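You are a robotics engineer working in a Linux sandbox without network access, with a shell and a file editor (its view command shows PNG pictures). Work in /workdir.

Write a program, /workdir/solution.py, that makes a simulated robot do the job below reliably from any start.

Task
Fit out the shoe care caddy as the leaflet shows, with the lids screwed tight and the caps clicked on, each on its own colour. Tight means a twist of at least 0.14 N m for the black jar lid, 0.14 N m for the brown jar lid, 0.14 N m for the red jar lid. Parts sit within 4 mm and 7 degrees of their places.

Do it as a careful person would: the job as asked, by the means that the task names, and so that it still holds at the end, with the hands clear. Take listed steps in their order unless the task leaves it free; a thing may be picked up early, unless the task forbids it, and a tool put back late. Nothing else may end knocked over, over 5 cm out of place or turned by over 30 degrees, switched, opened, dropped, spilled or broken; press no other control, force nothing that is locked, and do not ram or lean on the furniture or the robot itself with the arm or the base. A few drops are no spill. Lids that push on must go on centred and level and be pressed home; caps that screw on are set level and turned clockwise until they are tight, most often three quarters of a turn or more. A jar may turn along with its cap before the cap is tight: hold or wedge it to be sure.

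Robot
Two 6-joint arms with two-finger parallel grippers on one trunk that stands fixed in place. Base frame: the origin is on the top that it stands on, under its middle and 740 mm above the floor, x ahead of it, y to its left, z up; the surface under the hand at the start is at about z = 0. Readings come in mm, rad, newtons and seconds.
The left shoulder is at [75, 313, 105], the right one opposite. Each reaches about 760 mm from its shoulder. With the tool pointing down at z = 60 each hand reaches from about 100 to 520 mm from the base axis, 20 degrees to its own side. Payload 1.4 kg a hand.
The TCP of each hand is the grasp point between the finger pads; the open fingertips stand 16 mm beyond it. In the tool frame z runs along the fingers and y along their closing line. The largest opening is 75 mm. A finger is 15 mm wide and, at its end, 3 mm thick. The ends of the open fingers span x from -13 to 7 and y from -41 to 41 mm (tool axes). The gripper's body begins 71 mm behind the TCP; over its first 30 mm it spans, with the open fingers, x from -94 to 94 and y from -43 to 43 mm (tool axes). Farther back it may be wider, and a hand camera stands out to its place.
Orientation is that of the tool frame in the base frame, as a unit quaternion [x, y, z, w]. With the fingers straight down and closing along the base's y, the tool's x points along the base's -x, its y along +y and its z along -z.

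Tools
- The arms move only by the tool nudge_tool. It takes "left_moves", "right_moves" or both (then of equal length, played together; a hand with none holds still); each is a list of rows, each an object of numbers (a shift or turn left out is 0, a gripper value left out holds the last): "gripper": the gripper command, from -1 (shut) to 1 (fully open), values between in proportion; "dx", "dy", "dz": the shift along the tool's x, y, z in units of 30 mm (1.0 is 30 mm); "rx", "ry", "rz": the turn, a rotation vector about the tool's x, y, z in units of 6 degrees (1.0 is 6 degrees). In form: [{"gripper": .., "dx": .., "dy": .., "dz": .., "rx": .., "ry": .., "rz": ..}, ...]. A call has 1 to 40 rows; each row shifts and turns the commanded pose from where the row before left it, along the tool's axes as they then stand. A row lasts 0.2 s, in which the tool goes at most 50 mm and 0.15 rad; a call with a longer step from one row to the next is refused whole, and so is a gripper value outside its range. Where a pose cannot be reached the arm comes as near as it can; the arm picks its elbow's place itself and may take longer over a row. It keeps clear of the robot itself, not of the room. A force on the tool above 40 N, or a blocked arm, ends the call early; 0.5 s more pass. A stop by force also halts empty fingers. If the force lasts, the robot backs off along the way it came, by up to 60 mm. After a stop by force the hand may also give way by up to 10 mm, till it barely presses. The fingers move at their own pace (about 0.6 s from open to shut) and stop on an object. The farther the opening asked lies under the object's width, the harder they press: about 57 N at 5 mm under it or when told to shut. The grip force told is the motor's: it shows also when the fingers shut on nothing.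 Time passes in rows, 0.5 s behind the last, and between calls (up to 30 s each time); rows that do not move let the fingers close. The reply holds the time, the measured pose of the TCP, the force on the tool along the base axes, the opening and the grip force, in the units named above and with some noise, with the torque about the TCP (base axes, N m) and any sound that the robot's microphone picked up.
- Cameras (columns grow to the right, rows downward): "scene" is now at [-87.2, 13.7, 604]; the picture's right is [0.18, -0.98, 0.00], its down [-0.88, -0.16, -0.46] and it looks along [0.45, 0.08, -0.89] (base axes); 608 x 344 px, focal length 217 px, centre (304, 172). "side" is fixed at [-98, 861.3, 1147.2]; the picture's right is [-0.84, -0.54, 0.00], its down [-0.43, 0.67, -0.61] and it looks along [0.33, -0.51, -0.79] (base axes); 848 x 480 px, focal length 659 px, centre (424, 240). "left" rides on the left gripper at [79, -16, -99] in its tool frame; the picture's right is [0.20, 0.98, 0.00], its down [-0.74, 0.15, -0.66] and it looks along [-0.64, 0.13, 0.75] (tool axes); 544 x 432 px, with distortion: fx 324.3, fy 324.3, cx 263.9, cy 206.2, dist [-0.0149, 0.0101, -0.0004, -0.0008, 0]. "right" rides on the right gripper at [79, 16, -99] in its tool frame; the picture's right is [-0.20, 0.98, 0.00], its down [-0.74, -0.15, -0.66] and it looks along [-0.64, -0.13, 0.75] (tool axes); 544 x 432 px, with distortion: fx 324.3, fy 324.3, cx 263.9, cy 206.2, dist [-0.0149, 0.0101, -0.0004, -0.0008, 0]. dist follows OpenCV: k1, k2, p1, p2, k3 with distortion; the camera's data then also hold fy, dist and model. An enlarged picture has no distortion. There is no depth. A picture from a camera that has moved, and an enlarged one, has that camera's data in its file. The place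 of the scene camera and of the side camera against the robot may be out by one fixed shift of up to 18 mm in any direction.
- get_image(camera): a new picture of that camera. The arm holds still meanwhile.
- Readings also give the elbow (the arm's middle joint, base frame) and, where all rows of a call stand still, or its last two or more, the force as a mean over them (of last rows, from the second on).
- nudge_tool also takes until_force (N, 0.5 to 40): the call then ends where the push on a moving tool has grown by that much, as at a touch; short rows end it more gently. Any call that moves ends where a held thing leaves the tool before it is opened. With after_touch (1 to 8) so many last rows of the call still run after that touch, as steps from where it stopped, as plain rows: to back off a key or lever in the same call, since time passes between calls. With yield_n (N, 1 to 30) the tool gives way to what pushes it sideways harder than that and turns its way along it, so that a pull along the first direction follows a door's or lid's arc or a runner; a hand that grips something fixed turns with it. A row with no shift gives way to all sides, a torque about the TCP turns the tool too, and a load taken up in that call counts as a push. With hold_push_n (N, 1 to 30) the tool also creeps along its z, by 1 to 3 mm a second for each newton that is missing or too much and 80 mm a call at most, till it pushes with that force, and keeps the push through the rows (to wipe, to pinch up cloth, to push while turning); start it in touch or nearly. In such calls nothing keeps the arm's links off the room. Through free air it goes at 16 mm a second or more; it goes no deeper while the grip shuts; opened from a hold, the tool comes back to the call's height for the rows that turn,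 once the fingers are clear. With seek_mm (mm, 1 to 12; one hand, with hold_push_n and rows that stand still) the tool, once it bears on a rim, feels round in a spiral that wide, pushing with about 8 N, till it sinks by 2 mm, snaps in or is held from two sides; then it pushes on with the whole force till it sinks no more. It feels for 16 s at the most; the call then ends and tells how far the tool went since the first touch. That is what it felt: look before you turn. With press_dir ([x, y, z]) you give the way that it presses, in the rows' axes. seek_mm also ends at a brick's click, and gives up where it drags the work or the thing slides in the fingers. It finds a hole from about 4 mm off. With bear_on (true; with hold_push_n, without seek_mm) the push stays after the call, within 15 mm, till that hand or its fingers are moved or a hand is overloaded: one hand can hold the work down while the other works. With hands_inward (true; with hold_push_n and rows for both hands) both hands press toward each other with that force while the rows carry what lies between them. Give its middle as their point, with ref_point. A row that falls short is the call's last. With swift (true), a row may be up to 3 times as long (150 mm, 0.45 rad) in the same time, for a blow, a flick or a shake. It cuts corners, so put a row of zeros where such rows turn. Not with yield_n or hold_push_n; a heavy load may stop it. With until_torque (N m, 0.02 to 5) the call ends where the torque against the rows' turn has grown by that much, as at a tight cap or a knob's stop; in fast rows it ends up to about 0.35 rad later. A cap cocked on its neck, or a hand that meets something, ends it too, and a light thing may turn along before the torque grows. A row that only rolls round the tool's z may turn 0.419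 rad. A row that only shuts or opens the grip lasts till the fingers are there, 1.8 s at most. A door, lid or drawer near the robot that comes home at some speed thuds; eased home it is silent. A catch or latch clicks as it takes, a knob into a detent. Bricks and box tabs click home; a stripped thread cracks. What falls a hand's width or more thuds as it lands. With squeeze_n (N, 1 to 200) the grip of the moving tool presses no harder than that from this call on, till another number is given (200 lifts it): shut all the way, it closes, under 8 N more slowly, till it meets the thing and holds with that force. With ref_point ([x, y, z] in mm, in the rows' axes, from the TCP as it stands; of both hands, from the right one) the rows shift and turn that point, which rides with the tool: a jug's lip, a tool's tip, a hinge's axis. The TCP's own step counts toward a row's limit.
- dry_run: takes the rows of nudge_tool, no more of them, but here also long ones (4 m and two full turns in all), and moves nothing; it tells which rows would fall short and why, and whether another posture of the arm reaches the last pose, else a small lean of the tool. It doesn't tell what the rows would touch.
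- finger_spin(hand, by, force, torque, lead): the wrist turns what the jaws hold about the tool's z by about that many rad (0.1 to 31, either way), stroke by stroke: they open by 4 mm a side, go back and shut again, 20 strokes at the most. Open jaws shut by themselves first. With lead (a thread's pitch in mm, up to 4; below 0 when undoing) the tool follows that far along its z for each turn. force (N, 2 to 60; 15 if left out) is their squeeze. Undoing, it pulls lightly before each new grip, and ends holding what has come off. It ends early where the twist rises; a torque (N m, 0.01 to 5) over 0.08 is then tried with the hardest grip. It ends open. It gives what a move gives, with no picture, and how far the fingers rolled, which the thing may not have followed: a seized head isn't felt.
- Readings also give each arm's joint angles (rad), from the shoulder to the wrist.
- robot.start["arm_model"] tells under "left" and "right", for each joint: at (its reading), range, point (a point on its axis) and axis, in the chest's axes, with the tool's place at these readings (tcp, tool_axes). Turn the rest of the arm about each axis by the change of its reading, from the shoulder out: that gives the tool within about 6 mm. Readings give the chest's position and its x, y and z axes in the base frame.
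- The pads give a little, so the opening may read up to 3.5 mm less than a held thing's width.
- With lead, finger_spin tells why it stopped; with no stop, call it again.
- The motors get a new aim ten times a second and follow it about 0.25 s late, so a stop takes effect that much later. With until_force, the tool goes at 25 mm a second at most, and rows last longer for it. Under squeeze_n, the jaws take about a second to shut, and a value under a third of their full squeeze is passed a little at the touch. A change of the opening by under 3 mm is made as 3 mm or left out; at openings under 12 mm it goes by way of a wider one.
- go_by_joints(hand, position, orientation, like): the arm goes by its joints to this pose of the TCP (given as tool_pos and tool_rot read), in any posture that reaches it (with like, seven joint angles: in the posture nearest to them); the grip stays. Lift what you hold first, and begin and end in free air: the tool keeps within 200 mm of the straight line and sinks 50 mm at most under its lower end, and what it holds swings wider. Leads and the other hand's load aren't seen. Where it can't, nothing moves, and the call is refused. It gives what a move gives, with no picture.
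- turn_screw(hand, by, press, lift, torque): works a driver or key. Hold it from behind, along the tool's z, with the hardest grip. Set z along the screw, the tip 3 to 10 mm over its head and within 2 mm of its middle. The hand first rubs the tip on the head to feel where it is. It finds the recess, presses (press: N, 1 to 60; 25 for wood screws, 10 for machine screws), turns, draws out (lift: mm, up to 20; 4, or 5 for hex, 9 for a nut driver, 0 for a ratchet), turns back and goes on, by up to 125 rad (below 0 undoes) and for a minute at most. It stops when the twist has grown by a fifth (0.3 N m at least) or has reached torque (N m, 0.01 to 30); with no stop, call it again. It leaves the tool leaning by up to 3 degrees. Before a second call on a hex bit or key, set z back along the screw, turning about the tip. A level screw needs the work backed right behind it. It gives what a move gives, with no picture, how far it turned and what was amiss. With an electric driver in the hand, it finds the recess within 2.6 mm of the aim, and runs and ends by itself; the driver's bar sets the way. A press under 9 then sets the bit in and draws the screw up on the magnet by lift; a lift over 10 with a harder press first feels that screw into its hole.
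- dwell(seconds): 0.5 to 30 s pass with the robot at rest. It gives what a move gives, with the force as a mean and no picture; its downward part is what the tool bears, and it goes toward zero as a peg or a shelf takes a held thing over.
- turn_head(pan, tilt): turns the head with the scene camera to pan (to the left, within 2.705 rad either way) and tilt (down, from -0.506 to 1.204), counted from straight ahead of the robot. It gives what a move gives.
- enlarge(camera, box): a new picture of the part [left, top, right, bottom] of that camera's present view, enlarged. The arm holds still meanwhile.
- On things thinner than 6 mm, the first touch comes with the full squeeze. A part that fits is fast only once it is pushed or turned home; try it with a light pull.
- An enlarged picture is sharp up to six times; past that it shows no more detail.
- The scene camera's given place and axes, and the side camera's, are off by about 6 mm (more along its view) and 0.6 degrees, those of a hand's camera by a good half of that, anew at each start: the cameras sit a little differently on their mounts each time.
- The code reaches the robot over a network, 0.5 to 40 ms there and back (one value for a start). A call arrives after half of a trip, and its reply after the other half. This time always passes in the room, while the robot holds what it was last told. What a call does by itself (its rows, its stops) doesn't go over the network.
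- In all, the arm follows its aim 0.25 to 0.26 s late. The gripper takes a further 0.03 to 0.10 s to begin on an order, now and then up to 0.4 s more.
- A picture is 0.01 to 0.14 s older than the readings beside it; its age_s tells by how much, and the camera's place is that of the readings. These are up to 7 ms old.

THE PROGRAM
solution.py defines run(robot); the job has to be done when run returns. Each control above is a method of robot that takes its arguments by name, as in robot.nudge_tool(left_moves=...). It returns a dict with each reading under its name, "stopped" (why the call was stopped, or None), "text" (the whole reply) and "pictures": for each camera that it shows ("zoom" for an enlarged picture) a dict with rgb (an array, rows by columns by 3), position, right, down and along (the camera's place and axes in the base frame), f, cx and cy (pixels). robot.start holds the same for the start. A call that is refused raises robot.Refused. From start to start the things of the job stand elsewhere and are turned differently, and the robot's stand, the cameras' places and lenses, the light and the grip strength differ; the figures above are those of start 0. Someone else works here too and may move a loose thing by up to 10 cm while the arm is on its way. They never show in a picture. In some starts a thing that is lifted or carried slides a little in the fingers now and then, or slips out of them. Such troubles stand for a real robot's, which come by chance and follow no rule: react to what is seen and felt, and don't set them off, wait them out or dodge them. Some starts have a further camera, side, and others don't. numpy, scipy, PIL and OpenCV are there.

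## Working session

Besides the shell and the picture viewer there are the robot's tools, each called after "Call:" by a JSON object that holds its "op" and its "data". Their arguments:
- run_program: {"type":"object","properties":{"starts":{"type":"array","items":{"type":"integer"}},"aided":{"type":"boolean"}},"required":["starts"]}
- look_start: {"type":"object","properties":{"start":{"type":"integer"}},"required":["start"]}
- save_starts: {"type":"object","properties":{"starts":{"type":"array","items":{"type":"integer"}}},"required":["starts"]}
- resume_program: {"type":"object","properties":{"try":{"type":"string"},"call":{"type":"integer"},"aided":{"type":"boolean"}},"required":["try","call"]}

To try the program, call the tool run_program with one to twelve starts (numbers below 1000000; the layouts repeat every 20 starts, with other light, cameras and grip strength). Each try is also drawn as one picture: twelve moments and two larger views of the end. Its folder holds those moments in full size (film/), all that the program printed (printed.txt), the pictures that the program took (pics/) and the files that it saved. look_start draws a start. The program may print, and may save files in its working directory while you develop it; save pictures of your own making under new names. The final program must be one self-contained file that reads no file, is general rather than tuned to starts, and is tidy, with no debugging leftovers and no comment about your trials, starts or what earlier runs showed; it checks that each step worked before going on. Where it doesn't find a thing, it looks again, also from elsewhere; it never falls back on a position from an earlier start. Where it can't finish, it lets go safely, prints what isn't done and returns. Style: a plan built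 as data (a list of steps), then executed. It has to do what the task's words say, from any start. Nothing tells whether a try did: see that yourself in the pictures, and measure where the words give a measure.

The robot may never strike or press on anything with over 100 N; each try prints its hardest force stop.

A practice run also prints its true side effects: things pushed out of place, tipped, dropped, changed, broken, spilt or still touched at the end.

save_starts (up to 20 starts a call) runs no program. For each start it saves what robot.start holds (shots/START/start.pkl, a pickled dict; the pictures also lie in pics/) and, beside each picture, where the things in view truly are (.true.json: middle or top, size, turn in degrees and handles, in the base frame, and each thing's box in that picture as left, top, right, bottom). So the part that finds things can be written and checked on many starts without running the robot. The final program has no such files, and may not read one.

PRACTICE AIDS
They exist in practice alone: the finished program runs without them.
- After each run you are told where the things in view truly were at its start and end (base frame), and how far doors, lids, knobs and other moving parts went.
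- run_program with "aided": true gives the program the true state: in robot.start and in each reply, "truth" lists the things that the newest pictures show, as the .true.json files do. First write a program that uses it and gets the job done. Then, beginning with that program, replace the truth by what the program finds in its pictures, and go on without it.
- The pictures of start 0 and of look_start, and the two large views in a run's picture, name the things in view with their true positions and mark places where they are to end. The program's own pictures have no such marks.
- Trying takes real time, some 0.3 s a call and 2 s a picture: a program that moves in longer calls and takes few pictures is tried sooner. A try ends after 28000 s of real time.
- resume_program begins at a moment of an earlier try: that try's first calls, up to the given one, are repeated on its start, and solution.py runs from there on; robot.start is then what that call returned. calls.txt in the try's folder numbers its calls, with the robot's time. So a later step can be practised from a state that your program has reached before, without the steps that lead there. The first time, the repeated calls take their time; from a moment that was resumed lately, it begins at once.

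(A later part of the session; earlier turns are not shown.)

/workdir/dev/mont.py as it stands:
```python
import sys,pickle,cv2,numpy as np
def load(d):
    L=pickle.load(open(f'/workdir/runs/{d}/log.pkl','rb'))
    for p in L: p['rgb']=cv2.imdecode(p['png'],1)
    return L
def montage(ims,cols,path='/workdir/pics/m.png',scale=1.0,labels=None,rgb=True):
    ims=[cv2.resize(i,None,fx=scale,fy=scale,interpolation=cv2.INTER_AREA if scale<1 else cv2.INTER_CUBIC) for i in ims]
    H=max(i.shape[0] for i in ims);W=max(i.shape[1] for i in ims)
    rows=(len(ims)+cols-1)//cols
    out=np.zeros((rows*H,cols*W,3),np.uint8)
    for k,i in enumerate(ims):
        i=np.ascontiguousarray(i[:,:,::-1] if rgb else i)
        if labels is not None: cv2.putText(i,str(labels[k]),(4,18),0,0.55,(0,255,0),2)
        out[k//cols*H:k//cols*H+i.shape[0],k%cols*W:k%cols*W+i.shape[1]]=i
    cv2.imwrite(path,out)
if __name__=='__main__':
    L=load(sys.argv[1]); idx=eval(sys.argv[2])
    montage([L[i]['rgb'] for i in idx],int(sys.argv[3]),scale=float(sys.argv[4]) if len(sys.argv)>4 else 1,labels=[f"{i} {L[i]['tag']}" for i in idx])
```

```bash
cd /workdir/dev; cat handling.py devlog.py lg vv.py s6.py ed.py mock.py
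```

```text
from survey import *

# ---------------------------------------------------------------- handling

WIDE, NARROW = 6.0, 3.5  # the gap between each open finger and a part that it takes, or lets go


class Handler(Survey):
    """Takes parts and brings them to where they go, under the eyes of the cameras."""

    def doubt(self, thing):
        """How a thing may have moved without anybody having taken it away."""
        if isinstance(thing.parent, Arm):
            pads = adjoint(inv(thing.local) @ pose(PAD))
            return pads @ spread_of([3, 0.3, 3], [1.5, 6, 1.5]) @ pads.T
        if thing.parent is self.things["rack"]:
            return thing.spread([1, 1, 0.1], 1.5)
        if thing.parent is not None:
            return thing.spread([2, 2, 3], 3)
        keep = np.diag([1, 1, 1, 1, 1, 0.01 if isinstance(thing, Part) and thing.kind.round else 1])
        return keep @ in_axes(thing.frame, spread_of([6, 6, 0.1], [0.1, 0.1, 4])) @ keep

    def confirm(self, view, thing):
        """Fit a thing where it should be or near there, and take in what is seen."""
        fit = self.fit(view, thing)
        if isinstance(thing, Thing) and fit.count >= 15 and not (fit.good and fit.share > 0.7):
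            wider = self.fit(view, thing, self.doubt(thing))
            if wider.good and (not fit.good or wider.share > fit.share + 0.1):
                thing.loosen(self.doubt(thing))
                fit = wider
        if fit.good:
            self.accept(view, thing, fit)
        return fit

    def look(self, arm, *things):
        view = self.hand_view(arm)
        return [self.confirm(view, thing) for thing in things]

    # ---- planning

    def spots(self, part):
        """Free places on the table where a part can be stood for a new grasp, the handiest first."""
        places = np.array([(x, y, 20.0) for x in range(150, 500, 25) for y in range(-400, 250, 25)])
        room = np.full(len(places), 70.0)
        for shape, frame in [*self.bodies(part, self.things["mat"], *self.arms), (STAND, np.eye(4))]:
            for z in (4, 20, 45):
                room = np.minimum(room, shape.distance(apply(inv(frame), places * [1, 1, 0] + z * UP)))
        reach = np.array([np.hypot(places[:, 0] - 60, places[:, 1] - 300 * side) for side in SIDE.values()])
        costs = np.abs(reach - 340).max(0) - 3 * room
        found = []
        for k in np.argsort(costs):
            level = self.level_under(part, pose(places[k]))
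            if room[k] > part.kind.width / 2 + 18 and level is not None and (level == 0 or room[k] > 55):
                rest = pose([*places[k, :2], level])
                found += [rest] if all(gap(rest, other)[0] > 70 for other in found) else []
        return found[:7]

    def next_leg(self, part):
        """The carry to make now: to the part's seat, or to a spot from where that is easier."""
        planner, base = Planner(part, self.bodies(part, *self.arms)), self.things[part.step.base]
        rise = 15 if part.parent is None else min(part.kind.depth, 22 if part.kind.depth > 40 else FAR) + 8
        lying = part.frame[2, 2] < 0.7

        def start(arm, hold):
            return planner.stance(arm, hold, part.frame, rise, WIDE)

        def goal(arm, hold):
            stance = planner.turning_stance if part.step.action == "screw" else planner.stance
            return stance(arm, hold, base.frame @ part.seat, part.kind.depth + 14, NARROW)

        best = planner.leg(self.arms, start, goal, lying)
        bound = np.inf if best is None else best.cost - 10
        if bound > 6 and part.kind.stands:
            for rest in self.spots(part):
                def spot(arm, hold, rest=rest):
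                    return planner.stance(arm, hold, rest, 15, WIDE)

                second = planner.leg(self.arms, spot, goal, False, bound)
                first = second and planner.leg(self.arms, start, spot, lying, bound - second.cost)
                if first:
                    best, bound, base = first, first.cost + second.cost - 2, None
        if best is None:
            raise Trouble(f"the {part.name} can't be reached")
        grasp = inv(part.frame) @ best.source.tool
        best.base, best.seat = base, (np.eye(4) if base is None else inv(base.frame)) @ best.target.tool @ inv(grasp)
        log('leg', part.name, best.arm.hand, 'to', base and base.name, 'cost %.1f' % best.cost, 'sweep %.0f' % np.degrees(best.target.sweep), 'hold', inv(best.hold)[:3, 3], inv(best.hold)[:3, 2])  # dev
        return best

    # ---- taking and bringing

    def take(self, part, leg):
        arm, source = leg.arm, leg.source
        grasp, back = inv(part.frame) @ source.tool, inv(source.tool) @ source.back
        ground = part.parent or self.things["mat"]
        for other in self.arms:
            if other is not arm:
                self.park(other)
        self.travel(arm, arm.joints_for(source.back), min(part.kind.width + 2 * WIDE, 75))
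        if not self.look(arm, ground, part)[1].good:
            raise Trouble(f"the {part.name} is not where it was")
        if gap(arm.frame, part.frame @ grasp @ back)[0] > 2.5:
            self.glide(arm, part.frame @ grasp @ back)
        self.glide(arm, part.frame @ grasp, pace=8)
        self.look(arm, ground, part)
        if gap(arm.frame, part.frame @ grasp)[0] > 1.5:
            self.glide(arm, part.frame @ grasp)
        self.grip(arm, 0)
        self.clasp(arm, part)
        self.glide(arm, shifted(arm.frame, source.lifted[:3, 3] - source.tool[:3, 3]), pace=6)
        self.look(arm, part)

    def clasp(self, arm, part):
        """The fingers have shut on a part, which centres it between them."""
        local = inv(arm.frame) @ part.frame
        axis = 2 if part.kind.round else 1
        wanted = unit(local[:3, axis] * ([1, 0, 1] if part.kind.round else [0, 1, 0]))
        local = pose(PAD) @ pose(rotation=expm(np.cross(local[:3, axis], wanted))) @ pose(-PAD) @ local
        local[1, 3] = 0
        pads = adjoint(inv(local) @ pose(PAD))
        part.put(local, pads @ spread_of([1, 0.3, 1], [0.8, 1.5, 0.8]) @ pads.T + spread_of(0.01, 0.001), arm)
        arm.load = part

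    def seat_of(self, leg):
        return leg.seat if leg.base is None else leg.base.frame @ leg.seat

    def over(self, leg, height):
        """The tool's pose that holds the part this far over its seat."""
        return shifted(self.seat_of(leg), height * UP) @ inv(leg.arm.load.local)

    def height(self, leg):
        return leg.arm.load.frame[2, 3] - self.seat_of(leg)[2, 3]

    def bring(self, part, leg):
        """Carry the part to just over its seat."""
        arm, depth = leg.arm, part.kind.depth
        self.travel(arm, arm.joints_for(self.over(leg, depth + 16)))
        part.loosen(self.doubt(part) / 30)
        things = [self.things["caddy"], part, *([leg.base] if isinstance(leg.base, Part) else [])]
        for height in (depth + 8, depth + 3):
            self.look(arm, *things)
            if height < depth + 5:
                view = self.head_view(part.frame[:3, 3], 1000 if part.kind.round else 800)
                for thing in things:
                    self.confirm(view, thing)
            log('rel', twist_of(self.seat_of(leg), part.frame) * [1, 1, 1, 57, 57, 57])  # dev
            self.glide(arm, self.over(leg, height), pace=4)

    def lower(self, leg, height, pace=2.5, **options):
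        self.glide(leg.arm, self.over(leg, height), pace, touch=True, **options)
        log('lower', round(height, 1), twist_of(self.seat_of(leg), leg.arm.load.frame) * [1, 1, 1, 57, 57, 57])  # dev
        return self.height(leg)

    def insert(self, part, leg):
        arm, depth = leg.arm, part.kind.depth
        for height in np.linspace(depth - 7, -3, int(depth / 10) + 2):
            if self.lower(leg, height) > max(height + 5, 2.5):
                raise Trouble(f"the {part.name} is stuck")
        self.lower(leg, 0)

    def release(self, part, leg):
        arm = leg.arm
        self.grip(arm, max(part.kind.width + 2 * NARROW, 13))
        arm.load = None
        part.put(leg.seat, part.spread([0.5, 0.5, 0.3], 0.5), leg.base)
        self.things["caddy"].loosen(spread_of([2, 2, 0], [0, 0, 1]))
        self.glide(arm, arm.frame @ inv(leg.target.tool) @ leg.target.back, pace=8)
        self.look(arm, self.things["caddy"], part)
        log('seated', part.name, twist_of(leg.seat, part.local) * [1, 1, 1, 57, 57, 57])  # dev
import os, pickle, time, cv2, numpy as np
from vision import *
np.set_printoptions(precision=2,suppress=True,linewidth=200)
class D: f=None; views=0; calls=0; clock=0; t0=time.time(); on=True; truth=None
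def log(*a):
    if not D.on: return
    if D.f is None: D.f=open('log.txt','a')
    print(*a,file=D.f,flush=True)
def log_call(rig,control,args,r):
    D.clock=r['clock']
    if not D.on: return
    hs=[h for h in SIDE if h+'_moves' in args or args.get('hand')==h]
    opt={k:v for k,v in args.items() if not k.endswith('_moves')}
    for a in rig.arms:
        if a.hand in hs:
            rows=args.get(a.hand+'_moves',[]); g=[x['gripper'] for x in rows if 'gripper' in x]
            extra=[l for l in r['text'].split('\n') if l.strip() and not any(l.startswith(p) for p in('clock','left_','right_','chest','head','left joints','right joints','truth'))]
            log(f"#{D.calls} t={r['clock']:.1f} {a.hand[0]} {control[:5]} n={len(rows)} {opt or ''} {'g=%.1f'%(37.5*(1+g[0])) if g else ''} tool={a.frame[:3,3]} F={a.force} M={a.moment} w={a.opening} ff={r[a.hand+'_finger_force']}",r['stopped'] or '',' | '.join(extra)[:400])
def log_view(rig,view,picture):
    D.views+=1; view.number=D.views
    if not D.on: return
    os.makedirs('v',exist_ok=True)
    p={k:v for k,v in picture.items() if k!='rgb'}; p['png']=cv2.imencode('.png',picture['rgb'])[1]
    p['frame']=view.frame; p['things']={n:t.frame for n,t in rig.things.items() if t.known}
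    p['arms']={a.hand:(a.frame,a.opening,a.reading) for a in rig.arms}
    p['truth']=D.truth
    pickle.dump(p,open(f'v/{D.views}.pkl','wb'))
    log(f"view {D.views} #{D.calls} cam={view.frame[:3,3]} f={view.f:.0f} cpu={time.process_time():.0f} wall={time.time()-D.t0:.0f}")
def log_fit(rig,view,thing,fit,blur,spread):
    if not D.on: return
    t=twist_of(thing.frame,fit.frame); name=getattr(thing,'name',None) or thing.hand
    log(f"   fit v{view.number} {name}: share {fit.share:.2f} n {fit.count} blur {blur:.1f} d {t[:3]} {np.degrees(t[3:])} chi {np.sqrt(t@np.linalg.solve(spread,t)):.1f}")
    with open(f'v/{view.number}.fits','ab') as f: pickle.dump((name,inv(view.frame)@fit.frame,fit.share,fit.count,inv(view.frame)@thing.frame),f)
class Counted:
    """Counts the calls, as calls.txt does."""
    def __init__(s,robot): s._r=robot; s.start=robot.start; s.Refused=getattr(robot,'Refused',Exception)
    def __getattr__(s,n):
        f=getattr(s._r,n)
        def g(**k):
            D.calls+=1
            r=f(**k)
            if r.get('truth'): D.truth=r['truth']
            return r
        return g
def checkpoint(job,tag):
    if not D.on: return
    os.makedirs('ck',exist_ok=True)
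    robot=job.robot; job.robot=None
    pickle.dump((job,D.calls,D.views),open(f'ck/{D.calls}.pkl','wb')); job.robot=robot
    log(f'=== checkpoint {D.calls} {tag}')
def restore(robot,run,call):
    import glob
    job,D.calls,D.views=pickle.load(open(glob.glob(f'/workdir/runs/{run}*/ck/{call}.pkl')[0],'rb'))
    job.robot=Counted(robot)
    return job
def refresh(job):
    import survey,belief,parts
    S={n:s for n,s,*_ in survey.FURNISHINGS}
    for n,t in job.things.items():
        if n in S: t.shape=S[n]
    for st in parts.PLAN:
        new=parts.Part(belief.Belief(),st); t=job.things[st.name]
        for k,v in new.__dict__.items():
            if k in('shape','step','kind','seat','skin') or k not in t.__dict__: setattr(t,k,v)
    new=type(job)(job.robot)
    for k,v in new.__dict__.items():
        if k not in job.__dict__: setattr(job,k,v)
    for a,b in zip(job.arms,new.arms):
        for k,v in b.__dict__.items():
            if k not in a.__dict__: setattr(a,k,v)
    return job
#!/bin/bash
# lg run [from-pattern] : compact log
f=$(ls -d /workdir/runs/$1* | head -1)/log.txt
sed -n "/${2:-.}/,\$p" $f | sed -E 's/ +/ /g; s/\[ /[/g; s/ \]/]/g; s/ cpu=[0-9]+ wall=[0-9]+//; s/ nudge//' | cut -c1-${W:-190}
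"""vv.py run views cols scale [crop] : overlay logged views (last good fit per thing, else belief)"""
from dbg import *
from survey import *
import glob
D.on=False
def shapes():
    S={n:s for n,s,*_ in FURNISHINGS}; b=Belief()
    for s in PLAN: S[s.name]=Part(b,s).shape
    return S
def rundir(r): return glob.glob(f'/workdir/runs/{r}*')[0]
def loadview(r,n):
    p=pickle.load(open(f'{rundir(r)}/v/{n}.pkl','rb')); p['rgb']=cv2.imdecode(p['png'],1); fits=[]
    if os.path.exists(f'{rundir(r)}/v/{n}.fits'):
        f=open(f'{rundir(r)}/v/{n}.fits','rb')
        while True:
            try: fits.append(pickle.load(f))
            except EOFError: break
    v=View(p,p['frame']); return v,p,fits
def show(r,n,scale,crop=None,raw=False):
    v,p,fits=loadview(r,n); S=shapes()
    B={k:(S[k],f) for k,f in p['things'].items()}
    for h,(f,o,_) in p['arms'].items(): B[h]=(gripper_shape(round(o)),f); S[h]=B[h][0]
    best={}
    for name,rel,sh,cnt,prior in fits:
        if cnt and sh>=best.get(name,0)-0.02: best[name]=sh; B[name]=(S[name],v.frame@rel)
    names=list(B); balance(v,list(B.values()))
    return overlay(v,list(B.values()),draw=[] if raw else [names.index(k) for k in best],scale=scale,crop=crop)
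if __name__=='__main__':
    a=sys.argv; ns=eval(a[2]); crop=eval(a[5]) if len(a)>5 else None
    montage([show(a[1],abs(n),float(a[4]),crop,n<0) for n in ns],int(a[3]),labels=ns)
from vv import *
S=shapes(); ims=[]
def wire(v,bodies,crop,k):
    im=cv2.resize(v.rgb,None,fx=k,fy=k,interpolation=cv2.INTER_CUBIC)[crop[1]*k:crop[3]*k,crop[0]*k:crop[2]*k].copy()
    for shape,fr in bodies:
        px=v.project(apply(fr,shape.edges(apply(inv(fr),v.frame[:3,3]))[0]))
        for q in px: cv2.circle(im,tuple((((q+0.5-crop[:2])*k-0.5)*16).astype(int)),20,(255,0,0),-1,cv2.LINE_AA,4)
    return im
if __name__=='__main__':
  for n,names in ((16,['handle panel','first divider']),(17,['shoe horn','brown dauber','red dauber'])):
    v,p,fits=loadview('018',n)
    rack=[v.frame@f[1] for f in fits if f[0]=='rack'][-1]
    ims.append(wire(v,[(S[s.name],rack@pose([*s.racked,8])) for s in PLAN if s.name in names],(0,0,608,344),3))
  montage(ims,1)
def sub(path,old,new,cnt=1):
    s=open(path).read(); assert old in s,(path,old); open(path,'w').write(s.replace(old,new) if cnt==0 else s.replace(old,new,cnt))
def between(path,a,b,new):
    s=open(path).read(); i=s.index(a); j=len(s) if b is None else s.index(b,i); open(path,'w').write(s[:i]+new+s[j:])
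from dbg import *
import devlog
from survey import *
import h6,g6
class Mock:
    def __init__(s,st):
        s.L=load(f'005_start{st}'); s.start=pickle.load(open(f'/workdir/shots/{st}/start.pkl','rb')); s.r=dict(s.start)
    def nudge_tool(s,**k):
        for h in SIDE:
            T=pose(s.r[h+'_tool_pos'],Rotation.from_quat(s.r[h+'_tool_rot']).as_matrix())
            for row in k.get(h+'_moves',[]): T=nudged(T,np.array([row.get(n,0) for n in 'dx dy dz rx ry rz'.split()])*np.repeat([30,deg(6)],3))
            s.r[h+'_tool_pos']=T[:3,3]; s.r[h+'_tool_rot']=Rotation.from_matrix(T[:3,:3]).as_quat()
        return s.r
    def turn_head(s,**k): return s.r
    def get_image(s,camera): return {'pictures':{'scene':s.L[0]}}
    def enlarge(s,camera,box):
        w=s.L[0]; z=608/(box[2]-box[0]); f=w['f']*z; cx=(w['cx']-box[0])*z; cy=(w['cy']-box[1])*z
        out=None
        def warp(p):
            k=p['f']/f; M=np.array([[k,0,p['cx']-0.5-k*(cx-0.5)],[0,k,p['cy']-0.5-k*(cy-0.5)]])
            fl=cv2.INTER_CUBIC|cv2.WARP_INVERSE_MAP
            return cv2.warpAffine(p['rgb'],M,(608,344),flags=fl),cv2.warpAffine(np.ones((344,608),np.uint8),M,(608,344),flags=cv2.INTER_NEAREST|cv2.WARP_INVERSE_MAP)>0
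        out=warp(w)[0].astype(np.float32)
        for im,m in sorted((warp(p) for p in s.L[1:4]),key=lambda e:e[1].sum()):
            m=cv2.erode(m.astype(np.uint8),np.ones((5,5)))>0
            if m.sum()>100: out[m]=im[m]*(np.median(out[m],0)/np.median(im[m],0))
        return {'pictures':{'zoom':{**w,'rgb':out.clip(0,255).astype(np.uint8),'f':f,'cx':cx,'cy':cy}}}
if __name__=='__main__':
    import shutil
    for st in eval(sys.argv[1]):
        d=f'/workdir/runs/m{st}_'; shutil.rmtree(d,ignore_errors=True); os.makedirs(d); os.chdir(d); D.f=None; D.views=0
        m=Mock(st); s=Survey(m); s.calibrate=lambda arm:None; t0=time.process_time(); s.survey()
        cam,T=g6.headcal(m.L); out=[]
        for n,t in s.things.items():
            k=[x for x in T if x.split()[0]==n.split()[0] and x.split()[-1]==n.split()[-1]] if n!='caddy' else ['shoe care caddy']
            if not t.known: out.append(f'MISSING {n}')
            elif k:
                e=apply(cam@inv(s.head.frame)@t.frame,t.shape.middle)-T[k[0]]['centre']
                if np.linalg.norm(e)>7: out.append(f'{n} {e.round()}')
        print(st,f'{time.process_time()-t0:.0f}s',D.views,out,flush=True)
```

```bash
cd /workdir/dev; W=170 ./lg 019 'checkpoint 95' | grep -v ^view; python vv.py 019_start12 "[38,39,40]" 2 1.5
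```

```text
=== checkpoint 95 done handle panel
leg black jar right to caddy cost 6.8 sweep 0 hold [-5.73 0. 32.93] [0.5 0. -0.87]
#96 t=229.3 l n=29 tool=[19.8 696.71 235.9] F=[-0.2 -1.1 -0.9] M=[0. 0.03 -0.02] w=13.4 ff=0.1 
#97 t=235.0 r n=25 g=62.0 tool=[272.34 -232.05 87.61] F=[-0.1 -0.4 -1.] M=[0.02 0.01 0.] w=61.9 ff=0.0 
 fit v35 mat: share 0.85 n 40 blur 4.7 d [0.9 -2.71 2.82] [-0.21 -0.1 -0.35] chi 2.0
 fit v35 black jar: share 0.90 n 217 blur 1.6 d [-0.54 0.75 0.62] [-0.54 0.09 0.] chi 2.9
#99 t=235.9 r n=1 tool=[271.49 -232.29 85.87] F=[-0.9 0.2 -0.5] M=[0.02 0.01 -0.01] w=61.9 ff=0.0 
#100 t=238.3 r n=9 tool=[285.75 -210.69 42.8] F=[0.4 0.5 0.9] M=[0. -0.01 0.02] w=61.9 ff=0.1 
 fit v36 mat: share 1.00 n 19 blur 1.8 d [-0.19 0.2 0.07] [0.01 0.07 -0.02] chi 0.5
 fit v36 mat: share 1.00 n 19 blur 6.6 d [-0.64 0.33 -0.02] [-0. 0.01 -0.28] chi 0.1
 fit v36 black jar: share 0.78 n 214 blur 2.4 d [-0.66 -0.32 0.32] [-0.27 0.42 0.05] chi 2.1
#102 t=239.3 r n=1 tool=[284.57 -210.81 40.78] F=[1. -0.6 0.8] M=[-0.02 0.02 0.02] w=61.9 ff=0.1 
#103 t=240.8 r n=1 g=0.0 tool=[284.28 -210.7 40.29] F=[-0.9 -0.1 0.7] M=[0. 0. -0.01] w=48.7 ff=56.8 
#104 t=242.2 r n=4 tool=[282.98 -210.81 53.5] F=[0.1 -0.2 -1.5] M=[0.05 0.01 -0.01] w=48.7 ff=57.2 
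 fit v37 black jar: share 0.77 n 214 blur 2.5 d [-0.1 0.03 0.08] [-0.15 0.15 -0.01] chi 0.3
#106 t=248.8 r n=28 tool=[287.95 111.26 63.97] F=[1.5 2.6 -1.4] M=[0. 0.03 -0.01] w=48.7 ff=57.1 
 fit v38 caddy: share 0.45 n 285 blur 6.2 d [-5.09 -3.37 2.25] [0.24 0.53 -0.23] chi 3.4
 fit v38 caddy: share 0.47 n 259 blur 18.6 d [0.69 1.61 -1.19] [0.59 0.37 -0.37] chi 2.2
 fit v38 black jar: share 0.72 n 198 blur 1.4 d [0.07 -0.19 -0.04] [0.01 -0.13 0.02] chi 0.7
rel [2.17 -0.34 24.23 -0.3 -0.04 -0.44]
#108 t=252.3 r n=3 tool=[287.58 113.77 58.6] F=[0.1 -0.4 -0.7] M=[-0.01 -0.01 -0.03] w=48.7 ff=56.7 
 fit v39 caddy: share 0.51 n 216 blur 6.4 d [6.92 0. -2.72] [0.15 0.32 -0.17] chi 4.9
 fit v39 caddy: share 0.50 n 220 blur 18.6 d [6.92 -0.01 -2.71] [0.16 0.37 -0.15] chi 2.3
 fit v39 black jar: share 0.75 n 194 blur 0.4 d [-0.07 -0.24 0.04] [-0.1 -0. 0.01] chi 0.6
 fit v40 caddy: share 0.85 n 354 blur 1.2 d [-2.2 0.17 0.04] [0.11 0. 0.17] chi 3.0
 fit v40 black jar: share 0.18 n 39 blur 0.6 d [0.03 0.06 -0.02] [0.03 -0.01 -0.] chi 0.1
 fit v40 black jar: share 0.24 n 51 blur 4.2 d [-2.95 -5.04 -1.95] [-3.55 2.14 0.02] chi 1.6
rel [-6.69 2.81 21.3 -0.52 -0.18 0.24]
#111 t=257.0 r n=5 tool=[286.71 113.9 52.27] F=[-1.3 -1.6 -1.4] M=[0.02 0.01 -0.01] w=48.7 ff=56.7 
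=== checkpoint 111 over black jar
#112 t=258.8 r n=6 tool=[287. 112.4 50.48] F=[-2. 1.1 11.] M=[-0.26 0.2 -0.09] w=48.7 ff=56.6 
lower 2.6 [-0.26 0.26 10.88 0.59 0.15 0.3]
```

View /workdir/pics/m.png

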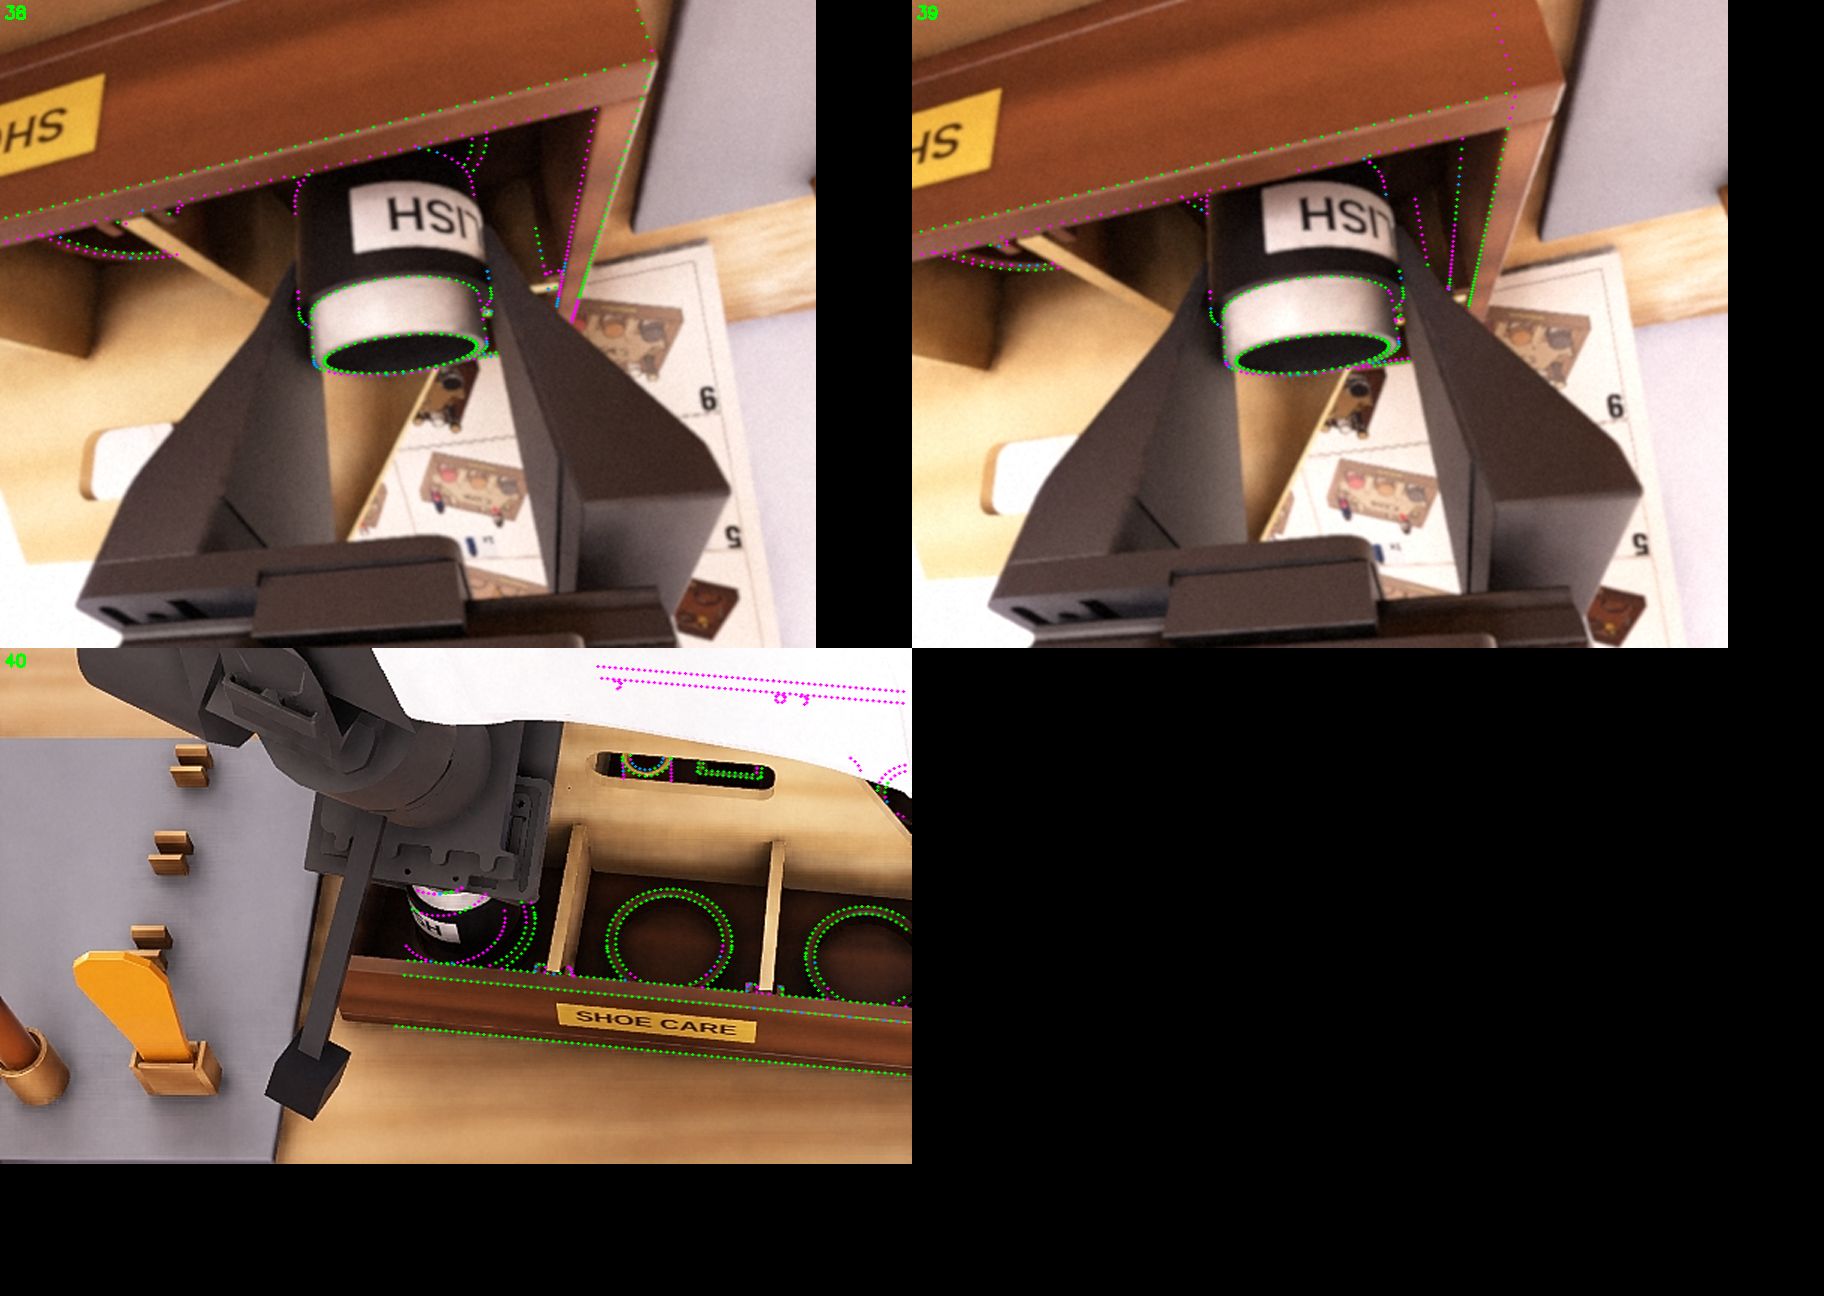

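```bash
cd /workdir/dev; cat dbg.py; python vv.py 019_start12 "[38]" 1 4 "(150,0,480,230)"
```

```text
import sys; sys.path.insert(0,'/workdir/dev')
from mont import *
from vision import *
np.set_printoptions(precision=2,suppress=True,linewidth=170)
def overlay(view,bodies,draw=None,scale=2,reach=2,crop=None):
    im=cv2.resize(view.rgb,None,fx=scale,fy=scale,interpolation=cv2.INTER_CUBIC)
    for k,(s,f) in enumerate(bodies):
        if draw is not None and k not in draw: continue
        e=expected_edges(view,s,f,bodies[:k]+bodies[k+1:])
        if len(e[0])==0: continue
        px=view.project(apply(f,e[0])); found,q,_=find_edges(view,f,e,reach)
        for p,ff,qq in zip(px,found,q):
            c=(0,255,0) if qq>0 and abs(ff)<1.2 else (0,160,255) if qq>0 else (255,0,255)
            cv2.circle(im,tuple(np.round(((p+0.5)*scale-0.5)*16).astype(int)),16,c,-1,cv2.LINE_AA,4)
    if crop is not None: im=im[int(crop[1]*scale):int(crop[3]*scale),int(crop[0]*scale):int(crop[2]*scale)]
    return im
def render(view,bodies,k=2):
    u,v=np.meshgrid(np.arange(0,view.size[0],k),np.arange(0,view.size[1],k))
    r=view.rays(np.c_[u.ravel(),v.ravel()]); out=[]
    for i in range(0,len(r),8000): out.append(trace(bodies,view.frame[:3,3],r[i:i+8000])[1])
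    return np.vstack(out).reshape(u.shape+(3,)).clip(0,255).astype(np.uint8)
def tthings(t):
    t=t['things'] if isinstance(t,dict) else t
    out={}
    for x in t: out[x['name']+('2' if x['name'] in out else '')]=x
    return out
def ortho(view,frame,z,x0,x1,y0,y1,res=4):
    X,Y=np.meshgrid(np.arange(x0,x1,1/res),np.arange(y1,y0,-1/res))
    P=apply(frame,np.c_[X.ravel(),Y.ravel(),np.full(X.size,z)])
    return view.sample(view.project(P),view.rgb.astype(np.float32)).reshape(X.shape+(3,)).astype(np.uint8)
```

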